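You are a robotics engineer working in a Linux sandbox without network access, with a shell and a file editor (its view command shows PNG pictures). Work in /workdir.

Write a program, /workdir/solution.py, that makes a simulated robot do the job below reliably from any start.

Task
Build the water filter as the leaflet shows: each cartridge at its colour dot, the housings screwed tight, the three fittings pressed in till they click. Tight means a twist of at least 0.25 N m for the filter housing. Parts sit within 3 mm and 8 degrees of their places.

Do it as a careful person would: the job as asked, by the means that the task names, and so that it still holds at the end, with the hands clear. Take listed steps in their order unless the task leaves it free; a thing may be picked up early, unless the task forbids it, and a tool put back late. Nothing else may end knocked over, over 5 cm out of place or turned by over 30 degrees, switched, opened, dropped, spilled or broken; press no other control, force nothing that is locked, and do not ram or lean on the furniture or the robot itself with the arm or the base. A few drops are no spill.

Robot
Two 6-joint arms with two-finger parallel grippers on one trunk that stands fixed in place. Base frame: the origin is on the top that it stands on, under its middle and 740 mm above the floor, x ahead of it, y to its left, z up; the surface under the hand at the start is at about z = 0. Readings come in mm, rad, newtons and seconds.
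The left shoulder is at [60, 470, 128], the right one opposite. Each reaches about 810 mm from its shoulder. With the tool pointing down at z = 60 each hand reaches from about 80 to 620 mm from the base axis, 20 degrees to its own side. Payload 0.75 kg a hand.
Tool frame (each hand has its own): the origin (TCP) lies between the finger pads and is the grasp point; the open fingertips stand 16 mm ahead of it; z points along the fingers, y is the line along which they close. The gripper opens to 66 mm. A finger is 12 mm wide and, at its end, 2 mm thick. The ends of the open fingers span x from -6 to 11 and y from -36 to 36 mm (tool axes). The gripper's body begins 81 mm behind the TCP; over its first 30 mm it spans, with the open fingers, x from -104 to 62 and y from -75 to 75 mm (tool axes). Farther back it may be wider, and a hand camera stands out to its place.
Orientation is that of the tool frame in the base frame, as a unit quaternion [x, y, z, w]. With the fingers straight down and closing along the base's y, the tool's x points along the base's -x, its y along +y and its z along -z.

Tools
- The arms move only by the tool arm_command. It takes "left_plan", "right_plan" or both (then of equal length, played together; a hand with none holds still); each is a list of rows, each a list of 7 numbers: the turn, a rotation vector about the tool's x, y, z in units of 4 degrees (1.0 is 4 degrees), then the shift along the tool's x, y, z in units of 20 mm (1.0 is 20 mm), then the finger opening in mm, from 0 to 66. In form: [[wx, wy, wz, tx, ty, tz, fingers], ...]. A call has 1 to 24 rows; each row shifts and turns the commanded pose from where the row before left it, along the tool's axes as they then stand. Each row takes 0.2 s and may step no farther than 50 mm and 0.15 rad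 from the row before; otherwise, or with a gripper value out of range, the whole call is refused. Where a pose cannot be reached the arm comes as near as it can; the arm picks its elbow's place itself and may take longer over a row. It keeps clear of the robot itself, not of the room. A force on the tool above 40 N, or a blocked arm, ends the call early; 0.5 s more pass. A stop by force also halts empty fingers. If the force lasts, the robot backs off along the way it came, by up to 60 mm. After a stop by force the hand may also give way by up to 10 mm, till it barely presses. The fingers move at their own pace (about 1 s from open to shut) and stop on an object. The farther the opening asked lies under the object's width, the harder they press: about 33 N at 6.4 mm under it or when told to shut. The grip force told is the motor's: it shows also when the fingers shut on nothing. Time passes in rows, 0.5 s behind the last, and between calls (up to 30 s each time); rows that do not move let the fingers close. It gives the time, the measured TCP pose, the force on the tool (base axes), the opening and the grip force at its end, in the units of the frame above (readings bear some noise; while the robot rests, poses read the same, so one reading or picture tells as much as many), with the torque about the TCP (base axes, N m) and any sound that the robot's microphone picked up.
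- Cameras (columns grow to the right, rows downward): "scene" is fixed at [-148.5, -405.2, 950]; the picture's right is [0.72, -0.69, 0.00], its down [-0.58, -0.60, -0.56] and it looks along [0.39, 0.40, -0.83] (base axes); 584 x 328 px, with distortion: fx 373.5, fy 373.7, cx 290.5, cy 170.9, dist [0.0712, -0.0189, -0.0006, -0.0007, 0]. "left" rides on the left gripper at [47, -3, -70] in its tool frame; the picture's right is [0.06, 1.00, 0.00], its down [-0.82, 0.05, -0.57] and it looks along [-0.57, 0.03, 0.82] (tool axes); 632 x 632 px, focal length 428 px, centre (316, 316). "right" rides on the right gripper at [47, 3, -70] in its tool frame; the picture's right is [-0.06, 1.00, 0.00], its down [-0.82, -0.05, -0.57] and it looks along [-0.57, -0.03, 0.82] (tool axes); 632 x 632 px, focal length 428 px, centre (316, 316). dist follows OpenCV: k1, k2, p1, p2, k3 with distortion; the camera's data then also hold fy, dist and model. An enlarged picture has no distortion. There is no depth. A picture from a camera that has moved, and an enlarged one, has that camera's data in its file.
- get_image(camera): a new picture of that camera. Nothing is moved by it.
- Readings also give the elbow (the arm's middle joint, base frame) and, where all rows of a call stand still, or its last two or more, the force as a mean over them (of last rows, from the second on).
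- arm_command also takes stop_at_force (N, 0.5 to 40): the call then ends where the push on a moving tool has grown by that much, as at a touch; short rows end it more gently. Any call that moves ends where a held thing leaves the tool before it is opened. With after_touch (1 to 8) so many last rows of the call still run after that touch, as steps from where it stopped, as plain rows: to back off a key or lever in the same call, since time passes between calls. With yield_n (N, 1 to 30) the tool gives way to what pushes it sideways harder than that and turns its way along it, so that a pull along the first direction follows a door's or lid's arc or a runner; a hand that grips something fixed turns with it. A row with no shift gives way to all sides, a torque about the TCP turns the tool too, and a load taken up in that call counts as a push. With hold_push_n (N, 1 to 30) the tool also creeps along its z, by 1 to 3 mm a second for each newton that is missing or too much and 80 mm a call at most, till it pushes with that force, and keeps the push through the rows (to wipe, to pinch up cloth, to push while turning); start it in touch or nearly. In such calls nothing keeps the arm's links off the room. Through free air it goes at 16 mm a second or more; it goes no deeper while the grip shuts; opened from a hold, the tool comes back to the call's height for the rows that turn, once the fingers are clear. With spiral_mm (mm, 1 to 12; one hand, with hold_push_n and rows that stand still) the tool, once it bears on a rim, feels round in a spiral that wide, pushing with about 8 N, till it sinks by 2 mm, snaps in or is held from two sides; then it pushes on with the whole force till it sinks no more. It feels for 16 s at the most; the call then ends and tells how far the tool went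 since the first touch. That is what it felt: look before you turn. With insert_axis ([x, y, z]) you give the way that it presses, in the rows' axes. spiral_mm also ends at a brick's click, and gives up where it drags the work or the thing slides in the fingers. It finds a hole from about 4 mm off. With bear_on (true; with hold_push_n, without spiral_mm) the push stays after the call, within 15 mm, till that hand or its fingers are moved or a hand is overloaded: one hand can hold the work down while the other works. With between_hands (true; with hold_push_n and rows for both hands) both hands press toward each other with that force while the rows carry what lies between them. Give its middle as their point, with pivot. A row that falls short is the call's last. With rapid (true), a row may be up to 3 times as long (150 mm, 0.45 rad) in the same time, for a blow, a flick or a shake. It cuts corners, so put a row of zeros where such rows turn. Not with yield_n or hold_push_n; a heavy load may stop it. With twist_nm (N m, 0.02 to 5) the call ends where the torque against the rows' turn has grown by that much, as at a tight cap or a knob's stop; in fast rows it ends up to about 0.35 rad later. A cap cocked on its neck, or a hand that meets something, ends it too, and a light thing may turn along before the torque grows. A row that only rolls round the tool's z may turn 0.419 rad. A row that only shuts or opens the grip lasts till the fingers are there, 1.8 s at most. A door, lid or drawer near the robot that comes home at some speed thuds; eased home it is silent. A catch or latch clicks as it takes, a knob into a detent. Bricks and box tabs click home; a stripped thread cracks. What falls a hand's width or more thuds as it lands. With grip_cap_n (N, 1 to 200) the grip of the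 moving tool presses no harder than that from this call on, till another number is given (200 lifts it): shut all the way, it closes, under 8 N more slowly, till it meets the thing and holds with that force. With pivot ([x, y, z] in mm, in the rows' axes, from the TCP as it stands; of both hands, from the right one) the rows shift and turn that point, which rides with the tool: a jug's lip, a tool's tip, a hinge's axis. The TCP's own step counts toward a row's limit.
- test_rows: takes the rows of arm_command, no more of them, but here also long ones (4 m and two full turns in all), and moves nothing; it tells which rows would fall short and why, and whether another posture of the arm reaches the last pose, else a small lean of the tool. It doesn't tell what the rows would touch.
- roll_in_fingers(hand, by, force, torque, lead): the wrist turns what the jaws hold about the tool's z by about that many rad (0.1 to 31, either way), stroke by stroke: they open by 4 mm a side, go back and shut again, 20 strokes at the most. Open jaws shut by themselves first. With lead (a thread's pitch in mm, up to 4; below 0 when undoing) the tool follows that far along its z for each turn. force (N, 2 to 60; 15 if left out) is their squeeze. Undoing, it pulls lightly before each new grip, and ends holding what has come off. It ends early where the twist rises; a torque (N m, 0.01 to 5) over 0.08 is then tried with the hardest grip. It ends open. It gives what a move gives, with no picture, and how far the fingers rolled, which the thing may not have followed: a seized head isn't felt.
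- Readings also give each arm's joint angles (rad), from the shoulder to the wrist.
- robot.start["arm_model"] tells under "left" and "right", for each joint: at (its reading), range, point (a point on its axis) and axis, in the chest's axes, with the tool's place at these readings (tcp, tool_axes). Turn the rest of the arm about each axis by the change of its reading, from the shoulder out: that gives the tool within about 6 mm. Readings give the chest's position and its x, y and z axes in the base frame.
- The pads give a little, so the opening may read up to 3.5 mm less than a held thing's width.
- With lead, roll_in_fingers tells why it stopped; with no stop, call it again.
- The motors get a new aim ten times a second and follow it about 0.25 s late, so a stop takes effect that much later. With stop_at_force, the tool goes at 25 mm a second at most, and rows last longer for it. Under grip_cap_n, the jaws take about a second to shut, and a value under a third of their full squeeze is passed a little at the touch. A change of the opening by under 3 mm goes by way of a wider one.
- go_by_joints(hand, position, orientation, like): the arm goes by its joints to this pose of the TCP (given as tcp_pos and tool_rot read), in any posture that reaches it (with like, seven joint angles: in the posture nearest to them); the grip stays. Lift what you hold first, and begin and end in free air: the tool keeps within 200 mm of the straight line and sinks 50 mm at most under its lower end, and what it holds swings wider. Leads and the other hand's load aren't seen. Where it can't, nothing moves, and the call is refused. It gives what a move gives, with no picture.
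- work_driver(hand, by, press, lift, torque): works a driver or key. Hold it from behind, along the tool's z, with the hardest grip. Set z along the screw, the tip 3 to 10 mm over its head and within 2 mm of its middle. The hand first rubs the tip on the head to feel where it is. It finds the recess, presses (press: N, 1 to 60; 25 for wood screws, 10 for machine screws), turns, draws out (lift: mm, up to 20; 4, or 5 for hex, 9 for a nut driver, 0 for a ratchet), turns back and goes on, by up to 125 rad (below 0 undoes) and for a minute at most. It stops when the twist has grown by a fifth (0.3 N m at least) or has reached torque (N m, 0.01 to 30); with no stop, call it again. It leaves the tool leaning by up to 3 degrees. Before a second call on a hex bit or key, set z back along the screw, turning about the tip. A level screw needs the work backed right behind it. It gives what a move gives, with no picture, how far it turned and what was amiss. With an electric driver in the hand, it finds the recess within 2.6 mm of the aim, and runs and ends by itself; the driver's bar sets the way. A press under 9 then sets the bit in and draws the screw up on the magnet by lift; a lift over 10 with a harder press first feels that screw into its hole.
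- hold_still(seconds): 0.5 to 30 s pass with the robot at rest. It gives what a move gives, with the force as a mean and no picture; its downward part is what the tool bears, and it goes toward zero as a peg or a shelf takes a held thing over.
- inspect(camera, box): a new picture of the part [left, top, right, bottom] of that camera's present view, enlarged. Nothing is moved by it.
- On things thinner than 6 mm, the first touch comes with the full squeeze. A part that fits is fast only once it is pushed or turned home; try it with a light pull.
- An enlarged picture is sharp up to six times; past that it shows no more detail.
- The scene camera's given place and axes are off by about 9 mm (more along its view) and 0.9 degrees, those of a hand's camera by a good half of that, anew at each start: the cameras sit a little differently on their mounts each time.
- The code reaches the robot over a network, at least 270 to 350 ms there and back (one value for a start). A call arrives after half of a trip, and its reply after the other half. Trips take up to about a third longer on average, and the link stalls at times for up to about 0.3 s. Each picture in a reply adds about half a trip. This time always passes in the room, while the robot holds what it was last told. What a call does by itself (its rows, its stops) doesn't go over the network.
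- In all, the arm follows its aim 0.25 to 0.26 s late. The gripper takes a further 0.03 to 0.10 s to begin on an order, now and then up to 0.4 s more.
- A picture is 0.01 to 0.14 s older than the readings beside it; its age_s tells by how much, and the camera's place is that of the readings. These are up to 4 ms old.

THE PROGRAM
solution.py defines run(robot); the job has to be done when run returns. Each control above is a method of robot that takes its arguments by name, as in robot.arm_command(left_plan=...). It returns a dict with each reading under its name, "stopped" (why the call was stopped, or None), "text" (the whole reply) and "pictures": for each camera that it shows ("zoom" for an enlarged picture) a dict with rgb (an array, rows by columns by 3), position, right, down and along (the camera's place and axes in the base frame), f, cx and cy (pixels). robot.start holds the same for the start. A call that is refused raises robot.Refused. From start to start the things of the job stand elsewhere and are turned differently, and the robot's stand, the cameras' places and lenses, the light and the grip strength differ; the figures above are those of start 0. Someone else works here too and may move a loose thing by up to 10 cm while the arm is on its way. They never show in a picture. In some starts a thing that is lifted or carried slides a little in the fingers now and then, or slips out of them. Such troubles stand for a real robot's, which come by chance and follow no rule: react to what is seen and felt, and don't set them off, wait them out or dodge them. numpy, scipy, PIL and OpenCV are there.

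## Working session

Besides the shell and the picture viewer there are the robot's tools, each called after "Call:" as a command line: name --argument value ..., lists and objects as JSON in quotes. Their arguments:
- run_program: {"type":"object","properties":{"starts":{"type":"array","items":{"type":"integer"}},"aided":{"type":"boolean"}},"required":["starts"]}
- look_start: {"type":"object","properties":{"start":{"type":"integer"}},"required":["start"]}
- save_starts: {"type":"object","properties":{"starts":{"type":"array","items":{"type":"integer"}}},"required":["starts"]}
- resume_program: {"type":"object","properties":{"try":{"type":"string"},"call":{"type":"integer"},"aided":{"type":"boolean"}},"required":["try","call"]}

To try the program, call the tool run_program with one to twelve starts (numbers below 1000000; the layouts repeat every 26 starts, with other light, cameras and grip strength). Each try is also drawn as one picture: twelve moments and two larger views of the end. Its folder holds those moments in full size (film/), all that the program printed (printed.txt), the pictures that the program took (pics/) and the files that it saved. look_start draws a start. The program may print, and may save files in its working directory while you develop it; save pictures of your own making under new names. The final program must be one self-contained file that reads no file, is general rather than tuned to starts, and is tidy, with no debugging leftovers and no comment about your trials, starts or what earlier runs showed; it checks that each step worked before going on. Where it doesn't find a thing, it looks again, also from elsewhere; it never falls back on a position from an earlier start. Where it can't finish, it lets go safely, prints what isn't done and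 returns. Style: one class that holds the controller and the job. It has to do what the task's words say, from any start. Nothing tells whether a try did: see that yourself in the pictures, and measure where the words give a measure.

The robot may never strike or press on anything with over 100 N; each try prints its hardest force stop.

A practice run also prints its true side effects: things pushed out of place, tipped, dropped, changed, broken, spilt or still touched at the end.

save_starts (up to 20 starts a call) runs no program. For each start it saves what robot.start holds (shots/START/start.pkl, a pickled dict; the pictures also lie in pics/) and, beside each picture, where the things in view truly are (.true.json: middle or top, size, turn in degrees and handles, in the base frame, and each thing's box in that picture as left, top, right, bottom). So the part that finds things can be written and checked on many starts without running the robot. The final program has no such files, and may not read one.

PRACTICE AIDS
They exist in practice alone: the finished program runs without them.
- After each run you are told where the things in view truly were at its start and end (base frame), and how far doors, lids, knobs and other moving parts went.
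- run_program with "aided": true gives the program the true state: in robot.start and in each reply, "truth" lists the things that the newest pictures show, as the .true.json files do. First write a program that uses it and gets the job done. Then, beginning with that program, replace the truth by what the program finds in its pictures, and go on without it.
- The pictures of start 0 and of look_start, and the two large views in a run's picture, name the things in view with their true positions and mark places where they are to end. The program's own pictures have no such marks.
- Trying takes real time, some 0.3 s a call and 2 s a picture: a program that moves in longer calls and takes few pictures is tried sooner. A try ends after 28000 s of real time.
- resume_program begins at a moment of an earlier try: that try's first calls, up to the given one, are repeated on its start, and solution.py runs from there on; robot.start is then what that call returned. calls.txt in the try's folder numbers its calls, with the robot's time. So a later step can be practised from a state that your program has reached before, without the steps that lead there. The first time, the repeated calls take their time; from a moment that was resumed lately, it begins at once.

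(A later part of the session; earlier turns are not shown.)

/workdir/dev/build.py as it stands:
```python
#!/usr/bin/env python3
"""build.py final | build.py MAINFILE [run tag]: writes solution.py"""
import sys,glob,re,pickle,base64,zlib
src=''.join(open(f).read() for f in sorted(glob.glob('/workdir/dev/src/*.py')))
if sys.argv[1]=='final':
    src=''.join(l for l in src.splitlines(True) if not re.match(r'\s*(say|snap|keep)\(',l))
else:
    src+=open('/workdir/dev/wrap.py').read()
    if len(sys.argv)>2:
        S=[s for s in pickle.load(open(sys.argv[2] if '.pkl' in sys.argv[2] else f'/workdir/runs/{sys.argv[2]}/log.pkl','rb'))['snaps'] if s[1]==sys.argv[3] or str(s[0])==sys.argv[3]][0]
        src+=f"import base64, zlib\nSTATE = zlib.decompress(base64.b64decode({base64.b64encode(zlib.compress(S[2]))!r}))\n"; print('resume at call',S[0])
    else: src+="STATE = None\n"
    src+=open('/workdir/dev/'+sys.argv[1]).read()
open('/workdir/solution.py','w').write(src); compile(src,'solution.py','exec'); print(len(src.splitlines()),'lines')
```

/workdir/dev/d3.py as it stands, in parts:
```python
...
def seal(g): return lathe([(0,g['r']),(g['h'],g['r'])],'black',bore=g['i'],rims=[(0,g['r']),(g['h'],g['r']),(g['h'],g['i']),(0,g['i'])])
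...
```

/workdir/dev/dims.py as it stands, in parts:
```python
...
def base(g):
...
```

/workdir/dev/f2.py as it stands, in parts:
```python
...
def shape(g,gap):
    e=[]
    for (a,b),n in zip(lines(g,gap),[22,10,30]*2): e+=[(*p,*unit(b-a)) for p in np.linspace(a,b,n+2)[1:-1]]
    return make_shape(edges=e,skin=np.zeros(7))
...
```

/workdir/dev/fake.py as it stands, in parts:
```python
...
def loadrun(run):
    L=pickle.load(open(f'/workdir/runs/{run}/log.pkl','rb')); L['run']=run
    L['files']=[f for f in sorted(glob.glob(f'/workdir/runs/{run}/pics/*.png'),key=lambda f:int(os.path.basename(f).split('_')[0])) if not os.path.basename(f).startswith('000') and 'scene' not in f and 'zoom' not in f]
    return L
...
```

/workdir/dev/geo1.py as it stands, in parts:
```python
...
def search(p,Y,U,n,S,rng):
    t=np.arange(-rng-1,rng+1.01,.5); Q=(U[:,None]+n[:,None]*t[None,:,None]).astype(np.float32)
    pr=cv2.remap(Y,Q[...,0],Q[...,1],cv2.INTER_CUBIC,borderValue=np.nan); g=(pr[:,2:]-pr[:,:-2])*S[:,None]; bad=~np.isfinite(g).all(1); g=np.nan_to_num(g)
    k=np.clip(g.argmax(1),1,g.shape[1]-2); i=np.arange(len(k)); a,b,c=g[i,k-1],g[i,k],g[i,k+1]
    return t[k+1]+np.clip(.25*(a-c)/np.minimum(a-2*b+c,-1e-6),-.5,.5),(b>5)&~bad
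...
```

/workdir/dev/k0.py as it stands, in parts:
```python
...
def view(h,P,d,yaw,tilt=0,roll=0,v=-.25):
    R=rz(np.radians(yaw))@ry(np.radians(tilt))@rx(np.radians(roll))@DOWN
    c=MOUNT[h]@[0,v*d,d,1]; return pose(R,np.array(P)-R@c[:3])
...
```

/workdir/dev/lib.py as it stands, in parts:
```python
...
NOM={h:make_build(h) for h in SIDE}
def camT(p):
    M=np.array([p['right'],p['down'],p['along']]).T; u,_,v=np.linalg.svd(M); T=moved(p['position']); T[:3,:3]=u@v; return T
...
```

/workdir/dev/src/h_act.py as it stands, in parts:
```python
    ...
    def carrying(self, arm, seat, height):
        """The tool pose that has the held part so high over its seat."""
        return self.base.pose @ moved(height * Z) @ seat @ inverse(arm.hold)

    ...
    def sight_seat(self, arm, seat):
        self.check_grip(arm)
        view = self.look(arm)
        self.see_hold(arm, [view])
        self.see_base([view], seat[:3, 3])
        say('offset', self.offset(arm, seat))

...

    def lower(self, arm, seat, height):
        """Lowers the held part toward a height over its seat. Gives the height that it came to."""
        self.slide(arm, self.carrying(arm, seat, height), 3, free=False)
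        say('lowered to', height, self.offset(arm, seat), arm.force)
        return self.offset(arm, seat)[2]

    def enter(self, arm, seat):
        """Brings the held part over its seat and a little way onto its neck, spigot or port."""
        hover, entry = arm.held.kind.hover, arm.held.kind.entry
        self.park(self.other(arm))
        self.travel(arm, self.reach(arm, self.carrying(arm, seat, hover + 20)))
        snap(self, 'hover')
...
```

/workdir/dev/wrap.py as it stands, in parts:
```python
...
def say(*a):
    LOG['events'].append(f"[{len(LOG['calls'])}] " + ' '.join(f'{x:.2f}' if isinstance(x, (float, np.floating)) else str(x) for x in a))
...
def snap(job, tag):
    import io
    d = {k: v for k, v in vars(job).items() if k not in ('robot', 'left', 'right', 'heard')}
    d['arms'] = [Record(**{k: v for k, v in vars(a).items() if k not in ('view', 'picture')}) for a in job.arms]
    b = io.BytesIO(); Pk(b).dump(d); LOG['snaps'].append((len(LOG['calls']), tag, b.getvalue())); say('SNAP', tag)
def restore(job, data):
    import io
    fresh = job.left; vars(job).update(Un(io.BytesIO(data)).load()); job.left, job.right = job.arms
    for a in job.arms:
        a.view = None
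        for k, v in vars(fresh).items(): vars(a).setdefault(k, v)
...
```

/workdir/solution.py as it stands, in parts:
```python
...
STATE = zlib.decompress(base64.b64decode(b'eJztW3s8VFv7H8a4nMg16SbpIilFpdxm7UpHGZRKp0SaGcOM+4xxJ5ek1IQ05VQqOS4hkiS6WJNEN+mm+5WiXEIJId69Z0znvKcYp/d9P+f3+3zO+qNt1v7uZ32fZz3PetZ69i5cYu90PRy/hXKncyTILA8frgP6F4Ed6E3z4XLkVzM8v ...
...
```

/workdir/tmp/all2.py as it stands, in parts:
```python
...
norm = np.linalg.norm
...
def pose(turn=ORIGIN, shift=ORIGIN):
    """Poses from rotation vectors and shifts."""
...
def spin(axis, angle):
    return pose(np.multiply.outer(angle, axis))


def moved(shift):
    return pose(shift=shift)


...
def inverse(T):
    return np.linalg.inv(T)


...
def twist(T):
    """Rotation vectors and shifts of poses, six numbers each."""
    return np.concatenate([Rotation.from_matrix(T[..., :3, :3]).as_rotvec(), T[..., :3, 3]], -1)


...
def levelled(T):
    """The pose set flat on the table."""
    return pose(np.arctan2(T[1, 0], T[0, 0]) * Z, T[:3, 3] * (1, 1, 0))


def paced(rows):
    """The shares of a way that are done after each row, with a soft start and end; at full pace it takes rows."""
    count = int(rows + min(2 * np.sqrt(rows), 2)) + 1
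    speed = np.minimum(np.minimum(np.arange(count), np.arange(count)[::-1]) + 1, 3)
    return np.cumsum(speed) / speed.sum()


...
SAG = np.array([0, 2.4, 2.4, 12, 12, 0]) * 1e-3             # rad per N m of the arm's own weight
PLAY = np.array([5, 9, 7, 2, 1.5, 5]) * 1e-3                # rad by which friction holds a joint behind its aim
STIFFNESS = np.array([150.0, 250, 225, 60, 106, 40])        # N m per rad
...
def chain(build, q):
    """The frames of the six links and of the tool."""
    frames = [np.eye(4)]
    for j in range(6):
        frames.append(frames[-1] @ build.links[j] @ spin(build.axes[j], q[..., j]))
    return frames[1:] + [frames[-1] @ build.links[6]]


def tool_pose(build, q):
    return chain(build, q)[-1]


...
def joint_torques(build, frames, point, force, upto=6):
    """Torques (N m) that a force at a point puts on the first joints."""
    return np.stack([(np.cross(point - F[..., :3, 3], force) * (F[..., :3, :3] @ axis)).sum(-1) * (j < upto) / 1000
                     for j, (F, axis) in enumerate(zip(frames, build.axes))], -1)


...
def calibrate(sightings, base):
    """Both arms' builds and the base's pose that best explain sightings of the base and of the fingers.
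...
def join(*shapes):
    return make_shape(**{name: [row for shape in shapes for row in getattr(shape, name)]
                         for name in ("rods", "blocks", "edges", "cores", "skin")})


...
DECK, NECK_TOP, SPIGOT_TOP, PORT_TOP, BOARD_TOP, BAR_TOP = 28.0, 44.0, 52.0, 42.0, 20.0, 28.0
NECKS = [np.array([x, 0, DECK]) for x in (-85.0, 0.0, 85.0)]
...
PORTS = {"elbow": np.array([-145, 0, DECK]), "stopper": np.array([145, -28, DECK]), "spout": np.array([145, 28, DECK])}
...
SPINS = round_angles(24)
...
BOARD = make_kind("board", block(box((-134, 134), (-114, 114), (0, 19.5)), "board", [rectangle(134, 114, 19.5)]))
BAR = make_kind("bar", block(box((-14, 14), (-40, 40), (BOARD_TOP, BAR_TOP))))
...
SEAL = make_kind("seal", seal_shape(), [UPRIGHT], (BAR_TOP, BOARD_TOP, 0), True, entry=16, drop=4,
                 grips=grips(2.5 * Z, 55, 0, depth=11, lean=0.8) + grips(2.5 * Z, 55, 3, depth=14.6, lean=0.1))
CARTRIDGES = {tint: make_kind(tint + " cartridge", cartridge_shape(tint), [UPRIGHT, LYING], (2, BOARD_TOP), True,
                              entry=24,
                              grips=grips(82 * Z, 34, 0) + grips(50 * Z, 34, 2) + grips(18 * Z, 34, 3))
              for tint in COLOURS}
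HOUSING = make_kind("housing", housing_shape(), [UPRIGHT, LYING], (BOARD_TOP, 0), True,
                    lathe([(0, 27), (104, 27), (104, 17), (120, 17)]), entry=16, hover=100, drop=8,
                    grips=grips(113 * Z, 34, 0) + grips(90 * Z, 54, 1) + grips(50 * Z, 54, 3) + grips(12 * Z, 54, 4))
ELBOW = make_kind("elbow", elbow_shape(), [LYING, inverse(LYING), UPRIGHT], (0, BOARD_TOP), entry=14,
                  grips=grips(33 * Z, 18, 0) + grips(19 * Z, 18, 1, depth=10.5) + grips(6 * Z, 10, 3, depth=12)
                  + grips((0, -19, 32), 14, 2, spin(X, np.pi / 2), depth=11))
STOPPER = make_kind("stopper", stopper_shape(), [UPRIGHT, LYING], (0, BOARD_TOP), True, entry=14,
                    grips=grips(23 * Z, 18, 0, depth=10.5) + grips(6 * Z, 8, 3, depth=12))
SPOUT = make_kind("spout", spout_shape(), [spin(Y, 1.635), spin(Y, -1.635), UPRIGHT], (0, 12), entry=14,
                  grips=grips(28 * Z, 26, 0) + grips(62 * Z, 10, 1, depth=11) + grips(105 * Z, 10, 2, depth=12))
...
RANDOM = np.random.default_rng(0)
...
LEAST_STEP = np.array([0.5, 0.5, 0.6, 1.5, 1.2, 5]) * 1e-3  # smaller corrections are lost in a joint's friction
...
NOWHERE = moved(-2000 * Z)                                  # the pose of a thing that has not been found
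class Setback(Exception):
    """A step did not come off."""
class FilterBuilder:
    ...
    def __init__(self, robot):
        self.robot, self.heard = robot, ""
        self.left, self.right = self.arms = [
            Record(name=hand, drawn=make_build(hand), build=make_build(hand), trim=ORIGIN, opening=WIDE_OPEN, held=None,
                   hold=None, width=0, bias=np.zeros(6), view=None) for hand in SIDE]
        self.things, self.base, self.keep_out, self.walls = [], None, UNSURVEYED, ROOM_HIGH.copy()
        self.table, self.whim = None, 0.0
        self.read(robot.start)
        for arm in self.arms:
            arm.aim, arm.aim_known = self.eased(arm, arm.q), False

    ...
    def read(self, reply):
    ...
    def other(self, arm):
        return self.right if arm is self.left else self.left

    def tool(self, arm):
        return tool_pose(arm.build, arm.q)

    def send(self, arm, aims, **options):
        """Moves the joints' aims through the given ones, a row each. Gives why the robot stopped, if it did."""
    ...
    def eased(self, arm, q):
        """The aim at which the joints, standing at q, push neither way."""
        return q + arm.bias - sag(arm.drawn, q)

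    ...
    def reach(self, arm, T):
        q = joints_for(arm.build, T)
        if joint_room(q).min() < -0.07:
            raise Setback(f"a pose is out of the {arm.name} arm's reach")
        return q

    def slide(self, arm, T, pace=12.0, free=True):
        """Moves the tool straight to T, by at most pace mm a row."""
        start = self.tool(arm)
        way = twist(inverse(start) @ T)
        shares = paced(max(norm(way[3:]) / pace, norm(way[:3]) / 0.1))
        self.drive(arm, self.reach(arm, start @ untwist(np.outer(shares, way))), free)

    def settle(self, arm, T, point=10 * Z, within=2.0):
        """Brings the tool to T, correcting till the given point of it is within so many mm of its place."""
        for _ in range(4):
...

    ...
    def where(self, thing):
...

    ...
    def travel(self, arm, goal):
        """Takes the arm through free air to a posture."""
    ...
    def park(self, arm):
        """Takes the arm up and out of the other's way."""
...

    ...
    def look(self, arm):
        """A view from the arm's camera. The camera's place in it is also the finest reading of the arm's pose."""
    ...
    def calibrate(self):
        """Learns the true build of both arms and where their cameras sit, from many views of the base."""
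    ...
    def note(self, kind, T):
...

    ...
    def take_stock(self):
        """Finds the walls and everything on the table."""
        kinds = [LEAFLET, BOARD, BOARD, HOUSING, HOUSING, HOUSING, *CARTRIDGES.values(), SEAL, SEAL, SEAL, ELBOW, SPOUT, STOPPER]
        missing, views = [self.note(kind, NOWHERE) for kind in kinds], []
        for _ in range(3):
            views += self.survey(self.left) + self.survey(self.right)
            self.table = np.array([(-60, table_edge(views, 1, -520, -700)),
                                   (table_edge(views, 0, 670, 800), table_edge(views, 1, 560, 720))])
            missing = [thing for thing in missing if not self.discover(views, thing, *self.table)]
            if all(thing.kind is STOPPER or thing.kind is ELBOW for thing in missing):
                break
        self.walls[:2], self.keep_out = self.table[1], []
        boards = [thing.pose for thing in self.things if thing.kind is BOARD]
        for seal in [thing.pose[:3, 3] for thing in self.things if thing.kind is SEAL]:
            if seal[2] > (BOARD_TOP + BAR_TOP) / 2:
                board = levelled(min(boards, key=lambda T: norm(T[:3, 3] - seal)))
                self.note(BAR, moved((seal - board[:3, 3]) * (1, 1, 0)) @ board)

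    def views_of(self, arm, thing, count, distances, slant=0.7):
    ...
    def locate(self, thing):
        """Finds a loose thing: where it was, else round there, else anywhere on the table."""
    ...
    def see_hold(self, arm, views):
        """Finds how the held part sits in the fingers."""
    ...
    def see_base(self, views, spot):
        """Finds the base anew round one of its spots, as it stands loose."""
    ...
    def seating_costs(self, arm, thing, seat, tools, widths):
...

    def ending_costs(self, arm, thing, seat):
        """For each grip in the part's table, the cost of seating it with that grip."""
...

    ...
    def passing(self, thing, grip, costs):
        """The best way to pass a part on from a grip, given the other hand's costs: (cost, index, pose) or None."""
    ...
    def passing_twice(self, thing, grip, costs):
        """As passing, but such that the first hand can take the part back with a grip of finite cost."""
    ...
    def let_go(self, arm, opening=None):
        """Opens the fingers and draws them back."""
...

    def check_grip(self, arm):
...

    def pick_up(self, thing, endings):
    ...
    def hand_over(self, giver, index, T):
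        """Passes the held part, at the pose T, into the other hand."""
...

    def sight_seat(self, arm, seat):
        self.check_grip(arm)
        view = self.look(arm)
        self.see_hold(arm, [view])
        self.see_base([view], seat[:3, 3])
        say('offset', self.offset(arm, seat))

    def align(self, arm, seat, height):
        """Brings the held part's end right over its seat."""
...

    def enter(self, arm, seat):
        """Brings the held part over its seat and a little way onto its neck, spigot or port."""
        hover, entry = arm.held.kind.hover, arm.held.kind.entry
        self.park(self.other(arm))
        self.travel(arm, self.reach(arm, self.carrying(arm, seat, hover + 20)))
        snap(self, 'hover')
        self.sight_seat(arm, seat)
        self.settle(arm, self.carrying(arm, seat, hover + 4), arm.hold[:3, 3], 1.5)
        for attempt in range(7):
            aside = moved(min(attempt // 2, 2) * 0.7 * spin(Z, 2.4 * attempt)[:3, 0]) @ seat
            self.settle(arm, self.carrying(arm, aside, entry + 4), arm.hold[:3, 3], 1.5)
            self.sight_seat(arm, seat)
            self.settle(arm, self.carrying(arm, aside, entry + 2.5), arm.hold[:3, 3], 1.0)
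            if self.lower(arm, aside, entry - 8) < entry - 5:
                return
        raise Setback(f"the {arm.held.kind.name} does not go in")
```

```bash
cd /workdir/dev; cat > j3.py <<'E'
from fake import *
np.set_printoptions(precision=1,formatter={'float':lambda x:f'{x:4.1f}'})
for run,h,st in (('014_start8','left',3),('018_start8','left',6),('014_start2','right',3)):
    L=loadrun(run); B=NOM[h]; last=None; k=0; print(run)
    for i,c in enumerate(L['calls']):
        r=c['r']
        if h+'_tcp_pos' in r: last=r
        if h in c['pics'] and last and c['name']=='get_image':
            r=last;T=pose(Rotation.from_quat(r[h+'_tool_rot']).as_rotvec(),r[h+'_tcp_pos']); q=np.delete(r[h+'_joint angles'],2); F=tool_pose(B,q); C=camT(c['pics'][h])@inverse(B.mount); k+=1
            if k%st==0: print(i+1,round(r['clock']),F[:3,3].round().astype(int),'tcp-fk',(T-F)[:3,3],1000*twist(T@inverse(F))[:3],'cam-fk',(C-F)[:3,3],1000*twist(C@inverse(F))[:3],np.array(r['chest position']))
E
python j3.py
```

```text
014_start8
10 26 [308  56 275] tcp-fk [-0.5  0.1  0.1] [ 0.7  0.3  0.3] cam-fk [ 0.2 -1.4  0.3] [ 0.4  0.8 -2.4] [ 0.2  0.1 128.0]
16 40 [166  31 265] tcp-fk [ 0.2  0.4  0.0] [ 1.7  2.3  0.7] cam-fk [ 0.9 -1.7  0.9] [-0.6  0.2 -0.4] [ 0.2  0.1 128.0]
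45 118 [298 210 301] tcp-fk [-0.3 -0.1 -0.0] [-0.7 -0.2  0.7] cam-fk [-0.1 -2.4  0.6] [-1.6  2.1  0.2] [ 0.2  0.1 128.0]
51 130 [334 398 394] tcp-fk [-0.2  0.4  0.4] [-0.6  0.2  1.6] cam-fk [ 0.9 -1.7  0.9] [-1.2 -0.7 -0.0] [ 0.2  0.1 128.0]
58 148 [447 169 360] tcp-fk [ 0.1  0.3  0.7] [-3.4 -1.4  1.6] cam-fk [ 1.0 -0.8  1.3] [-2.2 -0.9  1.0] [ 0.2  0.1 128.0]
82 241 [475 302 117] tcp-fk [-0.2 -0.0  0.2] [-1.6  1.6  0.8] cam-fk [ 0.7 -2.0  0.6] [-2.2  0.9 -0.9] [ 0.2  0.1 128.0]
98 275 [345  33  65] tcp-fk [ 0.2  0.4  0.1] [ 0.8  1.2  2.2] cam-fk [ 0.7 -1.0  0.6] [-0.6  0.1 -1.1] [ 0.2  0.1 128.0]
125 319 [347  36  69] tcp-fk [-0.0  0.1 -0.3] [ 0.2 -0.2  2.3] cam-fk [ 0.4 -1.3 -0.0] [-0.5  0.1 -0.5] [ 0.2  0.1 128.0]
150 361 [348  39  68] tcp-fk [ 0.1 -0.3  0.3] [-2.6  0.9  0.7] cam-fk [ 0.5 -1.9  0.8] [-3.4 -0.2  0.3] [ 0.2  0.1 128.0]
018_start8
16 289 [346  32  63] tcp-fk [ 0.2  0.1  0.0] [ 0.7  0.8  0.7] cam-fk [ 1.0 -1.6  0.2] [-3.6 -1.4 -0.4] [ 0.2  0.1 128.0]
33 313 [346  32  63] tcp-fk [-0.1  0.2  0.5] [ 0.3  1.3  1.2] cam-fk [ 0.8 -1.2  1.3] [-1.3  0.3  0.7] [ 0.2  0.1 128.0]
48 334 [347  32  66] tcp-fk [-0.3 -0.1  0.4] [-2.2 -0.4  1.3] cam-fk [ 0.7 -1.5  0.6] [-2.4  0.8 -0.5] [ 0.2  0.1 128.0]
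60 350 [346  31  63] tcp-fk [-0.1  0.1 -0.2] [-0.7  1.7  3.1] cam-fk [ 0.6 -1.5  0.2] [-1.2  1.2  1.1] [ 0.2  0.1 128.0]
76 373 [346  31  60] tcp-fk [ 0.3  0.2  0.1] [ 0.7  0.8  2.5] cam-fk [ 0.8 -0.9  0.9] [-0.2  1.0  1.2] [ 0.2  0.1 128.0]
92 396 [345  32  65] tcp-fk [ 0.5  0.6 -0.0] [ 1.5 -0.5  0.3] cam-fk [ 1.1 -0.6  0.5] [ 0.1  0.4 -0.0] [ 0.2  0.1 128.0]
110 423 [346  33  66] tcp-fk [-0.4 -0.1 -0.3] [-2.5  1.8  1.4] cam-fk [ 0.4 -1.9  0.1] [-3.5 -0.2  0.4] [ 0.2  0.1 128.0]
122 439 [346  31  60] tcp-fk [ 0.1  0.2 -0.3] [ 0.5  1.2  2.0] cam-fk [ 0.6 -1.4  0.2] [-0.5 -0.1  0.3] [ 0.2  0.1 128.0]
137 458 [346  34  63] tcp-fk [-0.4 -0.4  0.4] [-2.2  1.6  1.1] cam-fk [ 0.4 -1.6  0.6] [-2.2  0.6 -0.3] [ 0.2  0.1 128.0]
014_start2
32 83 [292  14 316] tcp-fk [ 0.5 -0.3  0.2] [ 0.4  1.7 -0.6] cam-fk [ 1.7 -0.4 -0.4] [-2.2  0.2 -0.5] [ 0.1  0.1 128.0]
38 94 [257 -49 295] tcp-fk [-0.2 -0.6  0.3] [ 1.1  1.1 -1.2] cam-fk [ 1.1 -0.8  0.4] [-0.9  0.5 -0.9] [ 0.1  0.1 128.0]
45 115 [240 -45 304] tcp-fk [ 0.6 -0.2 -0.3] [-1.1 -0.7 -3.3] cam-fk [ 0.8 -0.4 -0.7] [-3.1  0.4 -1.0] [ 0.1  0.1 128.0]
72 183 [ 481 -257  387] tcp-fk [ 0.1 -0.1 -0.4] [-0.8 -0.2  0.5] cam-fk [ 0.9  0.0 -0.5] [-3.3  0.6  1.0] [ 0.1  0.1 128.0]
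78 195 [ 142 -154  360] tcp-fk [-0.3 -0.1  0.1] [-0.1  0.1 -2.4] cam-fk [ 1.0  0.3  0.2] [-0.7  0.0 -0.8] [ 0.1  0.1 128.0]
134 347 [ 435 -369  154] tcp-fk [ 0.2 -0.3  0.3] [ 0.6 -0.3 -2.1] cam-fk [ 0.9 -0.7 -0.1] [-1.2 -0.5 -1.3] [ 0.1  0.1 128.0]
```

```bash
cd /workdir/dev; cat > ed.py <<'E'
import re,glob
def sub(f,a,b,n=1):
    p=glob.glob(f'/workdir/dev/src/{f}*.py')[0]; s=open(p).read(); assert s.count(a)>=1,(f,a); assert n==0 or s.count(a)==n,(f,a,s.count(a)); open(p,'w').write(s.replace(a,b))
def put(text,after=None):
    """replaces the def/method of the same name, or inserts it after another"""
    text=text.strip('\n')+'\n'; m=re.search(r'^( *)def (\w+)\(',text,re.M); ind,name=m.groups()
    for p in sorted(glob.glob('/workdir/dev/src/*.py')):
        s=open(p).read(); m=re.search(rf'^(?:{ind}@.*\n)?{ind}def {after or name}\(.*\n(?:(?:\n)*{ind} .*\n)*',s,re.M)
        if m:
            s=s[:m.end()]+('\n' if ind else '\n\n')+text+s[m.end():] if after else s[:m.start()]+text+s[m.end():]
            open(p,'w').write(s); return
    raise KeyError(after or name)
def cut(name,ind='    '):
    for p in sorted(glob.glob('/workdir/dev/src/*.py')):
        s=open(p).read(); m=re.search(rf'^{ind}def {name}\(.*\n(?:(?:\n)*{ind} .*\n)*\n*',s,re.M)
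        if m: open(p,'w').write(s[:m.start()]+s[m.end():]); return
    raise KeyError(name)
E
cat > show.py <<'E'
import sys,re,glob
s=''.join(open(p).read() for p in sorted(glob.glob('/workdir/dev/src/*.py')))
for name in sys.argv[1:]:
    for ind in ('    ',''):
        m=re.search(rf'^{ind}def {name}\(.*\n(?:(?:\n)*{ind} .*\n)*',s,re.M)
        if m: print(m.group(0)); break
E
cp -r src /workdir/tmp/src_018; tail -c 50 src/h_act.py | od -c | tail -2
python - <<'E'
from ed import *
put('''
    def drive(self, arm, path, free=True, fine=False):
        """Leads the joints along a path, each aim ahead of its joint by the play. Free moves teach bias and play."""
        path = np.array([arm.q, *path])
        away = abs(path - arm.q) > LEAST_STEP
        anchor, heading, aims = arm.q, np.sign(path[away.argmax(0), range(6)] - arm.q), []
        for q, offset in zip(path, self.eased(arm, path) - path):
            going = abs(q - anchor) > LEAST_STEP
            anchor, heading = np.where(going, q, anchor), np.where(going, np.sign(q - anchor), heading)
            aims.append(anchor + heading * arm.play + offset)
        stopped = self.send(arm, [*aims, aims[-1], aims[-1], self.eased(arm, anchor)])
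        if stopped:
            raise Setback(f"the {arm.name} arm stopped: {stopped}")
        if fine:
            self.look(arm)
            say('   go', ((anchor - path[0]) * 1000).round(), 'miss', ((anchor - arm.q) * 1000).round(), 'bias', (arm.bias * 1000).round(), 'play', (arm.play * 1000).round())
        if free:
            miss = np.clip(anchor - arm.q, -0.012, 0.012)
            arm.bias = np.clip(arm.bias + 0.55 * miss, -0.03, 0.03)
            arm.play = np.clip(arm.play + 0.2 * miss * heading, 0.5 * PLAY, 1.7 * PLAY)
''')
sub('e_','bias=np.zeros(6),','bias=np.zeros(6), play=PLAY,')
sub('a_','np.array([5, 9, 7, 2, 1.5, 5]) * 1e-3 ','np.array([6, 11, 7, 2.5, 2, 5]) * 1e-3')
cut('nudge'); cut('align')
put('''
    def lower(self, arm, seat, height):
        """Lowers the held part to a height over its seat. The wrist, which has the least play, centres it first."""
        miss, frames = self.offset(arm, seat), chain(arm.build, arm.q)
        lever = 1000 * joint_torques(arm.build, frames, self.where(arm.held)[:3, 3], self.base.pose[:3, :2].T)[:, 3:5]
        centred = arm.q - np.r_[0, 0, 0, np.linalg.solve(lever.T @ lever + 900 * np.eye(2), lever.T @ miss[:2]), 0]
        down = moved(np.outer(paced((miss[2] - height) / 3), (height - miss[2]) * Z)) @ tool_pose(arm.build, centred)
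        self.drive(arm, [centred, *self.reach(arm, down)], height > arm.held.kind.entry + 1, fine=True)
        say('lowered to', height, self.offset(arm, seat), arm.force)
        return self.offset(arm, seat)[2]
''')
E
cat > m4.py <<'E'
def main(job):
    restore(job,STATE); job.read(job.robot.start); arm=job.left
    T=inverse(job.base.pose)@job.where(arm.held); seat=moved(min(NECKS,key=lambda n:norm(n-T[:3,3])))@spin(Z,np.arctan2(T[1,0],T[0,0]))
    job.sight_seat(arm,seat)
    for k in range(8):
        say('=====')
        job.slide(arm,moved((26-job.offset(arm,seat)[2])*Z)@job.tool(arm),free=False)
        job.slide(arm,job.carrying(arm,moved(RANDOM.normal(0,3,3))@seat,45))
        job.slide(arm,job.carrying(arm,seat,31)); job.sight_seat(arm,seat)
        job.lower(arm,seat,24); job.lower(arm,seat,19); job.lower(arm,seat,10)
        say('RESULT',job.offset(arm,seat),arm.force)
E
sed -i 's/paced((miss\[2\] - height) \/ 3)/paced(abs(miss[2] - height) \/ 3)/' src/h_act.py
python build.py m4.py 014_start8 hover
```

```text
0000060   )  \n
0000062
resume at call 92
1547 lines
```

Call:
resume_program --try "014_start8" --call 92 --aided true

```text
start 8: the program ran to its end; ended at 417 s after 81 calls; force stops 0; side effects: filter seal2 is still touched; picture: runs/019_start8/film.png
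truly, at the start (base frame, mm): water filter base middle [270.0, 27.0, 26.0], turned -166.0 degrees; housing seal middle [283.0, 277.0, 31.0], turned -90.0 degrees; orange filter cartridge middle [384.0, 510.0, 50.0], turned -77.0 degrees; housing seal middle [368.0, 277.0, 31.0], turned -90.0 degrees; black filter cartridge middle [553.0, 421.0, 50.0], turned 97.0 degrees; housing seal middle [453.0, 277.0, 31.0], turned -90.0 degrees; green filter cartridge middle [189.0, 367.0, 50.0], turned -113.0 degrees; filter housing middle [283.0, -250.0, 80.0], turned -90.0 degrees; filter housing middle [393.0, -246.0, 80.0], turned -96.0 degrees; filter housing middle [468.0, -294.0, 80.0], turned -104.0 degrees; inlet elbow middle [105.0, -222.0, 8.0], turned 54.0 degrees; filter spout middle [489.0, -47.0, 13.0], turned -170.0 degrees; drain stopper middle [513.0, -49.0, 9.0], turned 101.0 degrees; cartridge board middle [368.0, 330.0, 14.0], turned -90.0 degrees; water filter leaflet middle [623.0, 26.0, 133.0], turned -88.0 degrees; housing board middle [368.0, -310.0, 10.0], turned -90.0 degrees
truly, at the end (base frame, mm): water filter base middle [270.0, 27.0, 26.0], turned -166.0 degrees; housing seal middle [283.0, 277.0, 31.0], turned -90.0 degrees; orange filter cartridge middle [384.0, 510.0, 50.0], turned -77.0 degrees; housing seal middle [368.0, 277.0, 31.0], turned -90.0 degrees; black filter cartridge middle [553.0, 421.0, 50.0], turned 97.0 degrees; housing seal middle [353.0, 49.0, 41.0], turned 105.0 degrees; green filter cartridge middle [189.0, 367.0, 50.0], turned -113.0 degrees; filter housing middle [283.0, -250.0, 80.0], turned -90.0 degrees; filter housing middle [393.0, -246.0, 80.0], turned -96.0 degrees; filter housing middle [468.0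, -294.0, 80.0], turned -104.0 degrees; inlet elbow middle [105.0, -222.0, 8.0], turned 54.0 degrees; filter spout middle [489.0, -47.0, 13.0], turned -170.0 degrees; water filter leaflet middle [623.0, 26.0, 133.0], turned -88.0 degrees; cartridge board middle [368.0, 330.0, 14.0], turned -90.0 degrees; housing board middle [368.0, -310.0, 10.0], turned -90.0 degrees
calls 81 pics 33 real 126 cpu 4
```

```bash
cd /workdir/runs; d=$(ls -d 0*|tail -1); echo $d; grep -E 'lowered| go ' $d/events.txt | tr -s ' ' | sed 's/\. / /g;s/\.]/]/g' | paste - - | cut -c1-190
```

```text
019_start8
[7] go [ 0 6 13 -4 -22 0] miss [-0 1 2 2 5 -0] bias [ -1 -11 14 -1 -10 -1] play [ 6 13 9 1 1 5]	[7] lowered to 24 [-0.79 1.57 24.98] [ 1.5 -2.1 -0.3]
[9] go [ 0 6 10 0 -8 0] miss [-1 -1 -1 0 2 -1] bias [ -1 -11 15 -0 -7 -1] play [ 6 14 10 1 1 5]	[9] lowered to 19 [-0.06 0.32 18.37] [ 0.2 0.5 -0.3]
[11] go [ 0 9 14 0 -21 0] miss [ 0 -0 1 2 -2 0] bias [ -1 -11 15 -0 -6 -1] play [ 6 13 9 1 1 5]	[11] lowered to 10 [-0.46 -0.09 10.28] [ 0.9 -0.6 0.2]
[17] go [ 0 6 11 5 -26 0] miss [ 1 -1 5 -3 0 1] bias [-1 -7 9 -0 -2 -1] play [ 6 14 10 1 2 5]	[17] lowered to 24 [-0.05 1.25 24.5 ] [-0.6 0.1 -0.5]
[19] go [ 0 5 10 -2 -9 0] miss [-0 -1 0 3 -3 -1] bias [-1 -8 11 -2 -2 -1] play [ 6 14 11 1 2 5]	[19] lowered to 19 [-0.13 -0.71 18.42] [-0.2 -0.4 -0.1]
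[21] go [ 0 9 14 2 -25 0] miss [ 0 6 -10 0 6 0] bias [-1 -9 11 -0 -4 -1] play [ 6 14 11 1 3 5]	[21] lowered to 10 [ 0.31 -1.11 10.37] [-0.7 1.8 -2 ]
[27] go [ 0 7 14 0 -22 0] miss [-0 -1 -4 3 1 0] bias [ 0 -5 10 -0 -3 -1] play [ 6 13 11 1 3 5]	[27] lowered to 24 [-0.15 -1.08 22.34] [ 0.5 -1.3 0.3]
[29] go [ 0 3 6 2 -14 0] miss [ 0 3 -2 1 -7 -0] bias [ 0 -6 8 1 -3 -1] play [ 6 13 10 1 3 5]	[29] lowered to 19 [ 0.21 -1.67 20.17] [-1.4 2.8 -1 ]
[31] go [ 0 11 17 0 -35 0] miss [-0 -1 -3 -0 3 -0] bias [ 0 -4 7 2 -6 -1] play [ 6 14 10 2 3 5]	[31] lowered to 10 [ 0.13 -0.39 8.42] [-1.1 0.9 -1.6]
[37] go [ 0 6 11 -2 -24 0] miss [-0 0 -2 4 -0 -0] bias [ 0 -2 4 2 -4 -2] play [ 6 13 10 2 3 5]	[37] lowered to 24 [-0.48 -0.84 23.52] [-0.5 1 0 ]
[39] go [ 0 4 8 3 -15 0] miss [-0 -2 2 -3 1 -0] bias [-0 -2 3 4 -4 -2] play [ 6 13 9 1 3 5]	[39] lowered to 19 [ 0.36 0.89 18.5 ] [ 0.5 0.2 -0.3]
[41] go [ 0 9 14 -3 -19 0] miss [-0 -3 0 1 1 -0] bias [-0 -3 4 2 -4 -2] play [ 6 13 10 1 3 5]	[41] lowered to 10 [0 0.1 8.83] [ 0.8 -1.2 -0.1]
[47] go [ 0 5 10 0 -24 0] miss [-0 4 -1 0 1 0] bias [-1 -4 4 3 -5 -2] play [ 6 13 9 1 3 5]	[47] lowered to 24 [-0.18 -0.08 25.58] [-1 1.8 -0.3]
[49] go [ 0 6 11 0 -18 0] miss [-0 2 -1 -2 4 0] bias [-1 -2 3 3 -4 -2] play [ 6 13 8 1 3 5]	[49] lowered to 19 [ 0.1 0.81 19.65] [ 0 1.1 -1.1]
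[51] go [ 0 10 16 -2 -22 0] miss [ 0 -1 0 3 5 -0] bias [-1 -1 3 2 -2 -2] play [ 6 14 8 1 3 5]	[51] lowered to 10 [-0.84 0.79 9.43] [ 1.2 -3.6 0.2]
[57] go [ 0 5 10 6 -11 0] miss [-0 1 -6 1 1 0] bias [ 1 -0 3 1 -2 1] play [ 6 15 8 1 1 3]	[57] lowered to 24 [ 0.37 -1.48 22.49] [-0.9 2.3 0.3]
[59] go [ 0 3 6 0 -16 0] miss [-0 -4 6 -1 -3 0] bias [ 1 -0 -1 2 -1 1] play [ 6 15 7 1 1 3]	[59] lowered to 19 [-0.07 0.71 18.52] [ 0.4 -0.6 -0.6]
[61] go [ 0 9 14 0 -20 0] miss [-1 -1 -3 3 5 -1] bias [ 1 -2 3 1 -3 1] play [ 6 14 8 1 2 3]	[61] lowered to 10 [0.09 0.22 8.52] [ 1 -1.7 0.5]
[67] go [ 0 5 10 -10 -14 0] miss [-0 2 -1 4 2 -0] bias [-1 -0 -0 1 2 1] play [ 7 14 9 1 1 3]	[67] lowered to 24 [-0.64 0.17 24.99] [ 0.7 -0.7 0.4]
[69] go [ 0 6 10 3 -15 0] miss [ 0 2 0 -0 -6 0] bias [-1 1 -1 3 3 0] play [ 7 14 9 1 1 3]	[69] lowered to 19 [ 0.21 -1.15 20.21] [-0.6 2.1 -0.2]
[71] go [ 0 11 17 0 -33 0] miss [-0 -5 2 2 0 0] bias [-1 2 -1 3 -1 1] play [ 7 14 9 1 2 3]	[71] lowered to 10 [-0.46 0.23 8.32] [ 0.9 -0.8 0.1]
[77] go [ 0 5 11 2 -11 0] miss [ 0 1 -3 -3 1 1] bias [-2 -2 3 5 -0 -1] play [ 7 14 10 1 3 3]	[77] lowered to 24 [ 0.62 -0.36 23.65] [-1 1.5 -1.1]
[79] go [ 0 5 8 -2 -15 0] miss [-0 -4 4 1 -2 -1] bias [-1 -1 1 3 1 -1] play [ 7 14 9 1 3 3]	[79] lowered to 19 [-0.26 0.58 18.36] [ 1 -0.9 0.6]
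[81] go [ 0 9 14 0 -19 0] miss [ 0 1 -3 3 1 0] bias [-2 -3 3 4 -0 -1] play [ 7 13 10 1 3 3]	[81] lowered to 10 [-0.5 -0.59 9.84] [-0.5 0.2 -0.6]
```

```bash
cd /workdir/dev; python - <<'E'
from ed import *
sub('e_','''            say('   go', ((anchor - path[0]) * 1000).round(), 'miss', ((anchor - arm.q) * 1000).round(), 'bias', (arm.bias * 1000).round(), 'play', (arm.play * 1000).round())\n''','')
put('''
    def sight_seat(self, arm, seat):
        """Finds the held part and its seat in the arm's latest view."""
        self.check_grip(arm)
        self.see_hold(arm, [arm.view])
        self.see_base([arm.view], seat[:3, 3])
        say('offset', self.offset(arm, seat), 'tilt', np.degrees(twist(inverse(self.base.pose @ seat) @ self.where(arm.held))[:3]))
''')
put('''
    def enter(self, arm, seat):
        """Brings the held part over its seat and a little way onto its neck, spigot or port."""
        hover, entry = arm.held.kind.hover, arm.held.kind.entry
        self.park(self.other(arm))
        self.travel(arm, self.reach(arm, self.carrying(arm, seat, hover + 20)))
        snap(self, 'hover ' + arm.held.kind.name)
        self.look(arm)
        self.sight_seat(arm, seat)
        self.settle(arm, self.carrying(arm, seat, hover + 12), arm.hold[:3, 3])
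        for _ in range(5):
            self.settle(arm, self.carrying(arm, seat, entry + 12), arm.hold[:3, 3])
            self.lower(arm, seat, entry + 7)
            self.sight_seat(arm, seat)
            self.lower(arm, seat, entry + 3)
            for _ in range(2):
                self.lower(arm, seat, entry - 7)
                self.sight_seat(arm, seat)
                if self.offset(arm, seat)[2] < entry - 3:
                    return
            self.slide(arm, moved(20 * Z) @ self.tool(arm), 6, free=False)
        raise Setback(f"the {arm.held.kind.name} does not go in")
''')
open('src/i_job.py','w').write('''
    # ---- the steps of the job

    def holder(self, thing):
        return next((arm for arm in self.arms if arm.held is thing), None)

    def take_in_hand(self, thing, seat):
        """Gets a part into a grip with which it can be seated. Gives the arm, and the seat spun to suit that grip."""
        seats = seat @ spin(Z, SPINS if thing.kind.is_round else SPINS[:1])
        if not self.holder(thing):
            self.locate(thing)
        endings = {arm.name: self.ending_costs(arm, thing, seat) for arm in self.arms}
        if not self.holder(thing):
            self.pick_up(thing, endings)
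        for _ in range(5):
            arm = self.holder(thing)
            costs = self.seating_costs(arm, thing, seats, inverse(arm.hold), np.full(len(seats), arm.width))
            if costs.min() < np.inf:
                return arm, seats[costs.argmin()]
            grip = arm, inverse(arm.hold), arm.width
            way = (self.passing(thing, grip, endings[self.other(arm).name])
                   or self.passing_twice(thing, grip, endings[arm.name]))
            if way:
                snap(self, 'pass ' + thing.kind.name)
                self.hand_over(arm, *way[1:])
        raise Setback(f"there is no way to bring the {thing.kind.name} to its place")
''')
sub('f_','''            if seal[2] > (BOARD_TOP + BAR_TOP) / 2:
                board = levelled(min(boards, key=lambda T: norm(T[:3, 3] - seal)))
                self.note(BAR, moved((seal - board[:3, 3]) * (1, 1, 0)) @ board)
''','''            for board in boards:
                spot = (inverse(board) @ seal.pose)[:3, 3] * (1, 1, 0)
                if (abs(spot) < BOARD.shape.high).all():
                    seal.pose = self.note(BAR, board @ moved(spot)).pose @ SEAL.rests[0]
''')
sub('f_','for seal in [thing.pose[:3, 3] for thing in','for seal in [thing for thing in')
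sub('f_','boards = [thing.pose for thing in self.things if thing.kind is BOARD]','boards = [levelled(thing.pose) for thing in self.things if thing.kind is BOARD and thing.pose is not NOWHERE]')
E
cat > m3.py <<'E'
def main(job):
    if STATE: restore(job,STATE); job.read(job.robot.start)
    else: job.calibrate(); job.take_stock()
    of=lambda k:[t for t in job.things if t.kind is k]
    steps=list(zip(of(SEAL),NECKS))+[(of(k)[0],n) for k,n in zip(CARTRIDGES.values(),NECKS)]+list(zip(of(HOUSING),NECKS))+[(of(k)[0],PORTS[k.name]) for k in (ELBOW,STOPPER,SPOUT)]
    for thing,spot in steps:
        if thing.seat is not None: continue
        snap(job,'before '+thing.kind.name)
        for k in range(3):
            try:
                arm,seat=job.take_in_hand(thing,moved(spot)); job.enter(arm,seat); snap(job,'in '+thing.kind.name)
                job.lower(arm,seat,thing.kind.drop-(thing.kind is not SEAL)*3); job.let_go(arm); thing.seat=seat; job.look(arm)
                say('TRUTH',[(t['name'],t['centre']) for t in job.robot.truth if t['name'].endswith(thing.kind.name.split()[-1])]); break
            except Setback as e: say('SETBACK',e); print(e); job.whim=2
        else: return
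        job.whim=0
E
python build.py m3.py
```

```text
1582 lines
```

Call:
run_program --starts '[2,8,25]' --aided true

```text
start 2: the program ran to its end; ended at 809 s after 332 calls; force stops 0; side effects: filter housing1 is still touched; picture: runs/020_start2/film.png
truly, at the start (base frame, mm): water filter base middle [303.0, 52.0, 26.0], turned -65.0 degrees; housing seal middle [236.0, 311.0, 31.0], turned -90.0 degrees; orange filter cartridge middle [244.0, 529.0, 50.0], turned -174.0 degrees; housing seal middle [321.0, 310.0, 31.0], turned -90.0 degrees; black filter cartridge middle [393.0, 544.0, 50.0], turned 92.0 degrees; housing seal middle [406.0, 310.0, 31.0], turned -90.0 degrees; green filter cartridge middle [236.0, 424.0, 55.0], turned -90.0 degrees; filter housing middle [231.0, -255.0, 80.0], turned -70.0 degrees; filter housing middle [336.0, -189.0, 80.0], turned 158.0 degrees; filter housing middle [405.0, -297.0, 80.0], turned 8.0 degrees; filter spout middle [266.0, -368.0, 25.0], turned 59.0 degrees; drain stopper middle [76.0, -294.0, 16.0], turned 84.0 degrees; cartridge board middle [321.0, 363.0, 14.0], turned -90.0 degrees; water filter leaflet middle [568.0, 60.0, 133.0], turned -90.0 degrees; housing board middle [318.0, -260.0, 10.0], turned -90.0 degrees
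truly, at the end (base frame, mm): water filter base middle [304.0, 54.0, 26.0], turned -66.0 degrees; housing seal middle [269.0, 131.0, 31.0], turned -155.0 degrees; orange filter cartridge middle [269.0, 132.0, 78.0], turned 121.0 degrees; housing seal middle [339.0, -23.0, 31.0], turned -155.0 degrees; black filter cartridge middle [304.0, 54.0, 78.0], turned 29.0 degrees; green filter cartridge middle [229.0, -82.0, 17.0], turned -142.0 degrees; filter housing middle [231.0, -255.0, 80.0], turned -70.0 degrees; filter housing middle [269.0, 129.0, 122.0], turned 85.0 degrees; filter housing middle [405.0, -297.0, 80.0], turned 8.0 degrees; inlet elbow middle [560.0, -238.0, 8.0], turned 32.0 degrees; filter spout middle [266.0, -368.0, 25.0], turned 63.0 degrees; drain stopper middle [76.0, -294.0, 16.0], turned 84.0 degrees; cartridge board middle [323.0, 363.0, 14.0], turned -90.0 degrees; water filter leaflet middle [568.0, 60.0, 133.0], turned -90.0 degrees; housing board middle [318.0, -260.0, 10.0], turned -90.0 degrees
the housing does not go in
there is no free way for the left arm
there is no free way for the left arm
calls 332 pics 110 real 682 cpu 119

start 8: the program ran to its end; ended at 960 s after 381 calls; force stops 0; side effects: filter housing0 is still touched; picture: runs/020_start8/film.png
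truly, at the start (base frame, mm): water filter base middle [270.0, 27.0, 26.0], turned -166.0 degrees; housing seal middle [283.0, 277.0, 31.0], turned -90.0 degrees; orange filter cartridge middle [384.0, 510.0, 50.0], turned -77.0 degrees; housing seal middle [368.0, 277.0, 31.0], turned -90.0 degrees; black filter cartridge middle [553.0, 421.0, 50.0], turned 97.0 degrees; housing seal middle [453.0, 277.0, 31.0], turned -90.0 degrees; green filter cartridge middle [189.0, 367.0, 50.0], turned -113.0 degrees; filter housing middle [283.0, -250.0, 80.0], turned -90.0 degrees; filter housing middle [393.0, -246.0, 80.0], turned -96.0 degrees; filter housing middle [468.0, -294.0, 80.0], turned -104.0 degrees; inlet elbow middle [105.0, -222.0, 8.0], turned 54.0 degrees; filter spout middle [489.0, -47.0, 13.0], turned -170.0 degrees; drain stopper middle [513.0, -49.0, 9.0], turned 101.0 degrees; cartridge board middle [368.0, 330.0, 14.0], turned -90.0 degrees; water filter leaflet middle [623.0, 26.0, 133.0], turned -88.0 degrees; housing board middle [368.0, -310.0, 10.0], turned -90.0 degrees
truly, at the end (base frame, mm): water filter base middle [270.0, 19.0, 26.0], turned -169.0 degrees; housing seal middle [271.0, 18.0, 31.0], turned -79.0 degrees; orange filter cartridge middle [353.0, 35.0, 78.0], turned 113.0 degrees; housing seal middle [187.0, 2.0, 31.0], turned -79.0 degrees; black filter cartridge middle [270.0, 19.0, 78.0], turned -72.0 degrees; green filter cartridge middle [187.0, 3.0, 78.0], turned -161.0 degrees; filter housing middle [354.0, 37.0, 122.0], turned 28.0 degrees; filter housing middle [393.0, -246.0, 80.0], turned -96.0 degrees; filter housing middle [468.0, -294.0, 80.0], turned -104.0 degrees; inlet elbow middle [105.0, -222.0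, 8.0], turned 54.0 degrees; filter spout middle [489.0, -47.0, 13.0], turned -170.0 degrees; drain stopper middle [513.0, -49.0, 9.0], turned 101.0 degrees; water filter leaflet middle [623.0, 26.0, 133.0], turned -88.0 degrees; cartridge board middle [368.0, 330.0, 14.0], turned -90.0 degrees; housing board middle [368.0, -310.0, 10.0], turned -90.0 degrees
there is no way to grip the seal
the base is not where it was
the housing does not go in
there is no free way for the right arm
calls 381 pics 139 real 778 cpu 126

start 25: the program ran to its end; ended at 1021 s after 416 calls; force stops 0; side effects: filter housing0 is still touched; picture: runs/020_start25/film.png
truly, at the start (base frame, mm): water filter base middle [424.0, 6.0, 26.0], turned 80.0 degrees; housing seal middle [283.0, 277.0, 31.0], turned -90.0 degrees; orange filter cartridge middle [366.0, 473.0, 50.0], turned 106.0 degrees; housing seal middle [368.0, 277.0, 31.0], turned -90.0 degrees; black filter cartridge middle [503.0, 470.0, 50.0], turned 3.0 degrees; housing seal middle [453.0, 277.0, 31.0], turned -90.0 degrees; green filter cartridge middle [122.0, 301.0, 50.0], turned 153.0 degrees; filter housing middle [313.0, -372.0, 80.0], turned 26.0 degrees; filter housing middle [387.0, -276.0, 80.0], turned -88.0 degrees; filter housing middle [480.0, -254.0, 80.0], turned 70.0 degrees; inlet elbow middle [69.0, -196.0, 8.0], turned -104.0 degrees; filter spout middle [364.0, -499.0, 10.0], turned -175.0 degrees; drain stopper middle [253.0, -109.0, 16.0], turned -152.0 degrees; cartridge board middle [368.0, 330.0, 14.0], turned -90.0 degrees; water filter leaflet middle [627.0, 25.0, 133.0], turned -90.0 degrees; housing board middle [389.0, -336.0, 10.0], turned -88.0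 degrees
truly, at the end (base frame, mm): water filter base middle [423.0, 4.0, 26.0], turned 81.0 degrees; housing seal middle [409.0, -79.0, 31.0], turned 110.0 degrees; orange filter cartridge middle [409.0, -80.0, 78.0], turned -79.0 degrees; housing seal middle [423.0, 5.0, 31.0], turned -116.0 degrees; black filter cartridge middle [422.0, 4.0, 78.0], turned 165.0 degrees; housing seal middle [436.0, 89.0, 31.0], turned -144.0 degrees; green filter cartridge middle [437.0, 88.0, 78.0], turned -22.0 degrees; filter housing middle [437.0, 85.0, 108.0], turned -81.0 degrees; filter housing middle [423.0, 4.0, 102.0], turned 157.0 degrees; filter housing middle [409.0, -79.0, 102.0], turned -59.0 degrees; inlet elbow middle [69.0, -196.0, 8.0], turned -104.0 degrees; filter spout middle [364.0, -499.0, 10.0], turned -175.0 degrees; drain stopper middle [253.0, -109.0, 16.0], turned -152.0 degrees; water filter leaflet middle [627.0, 25.0, 133.0], turned -90.0 degrees; cartridge board middle [368.0, 330.0, 14.0], turned -90.0 degrees; housing board middle [389.0, -336.0, 10.0], turned -88.0 degrees
the base is not where it was
the base is not where it was
the base is not where it was
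calls 416 pics 132 real 869 cpu 124
```

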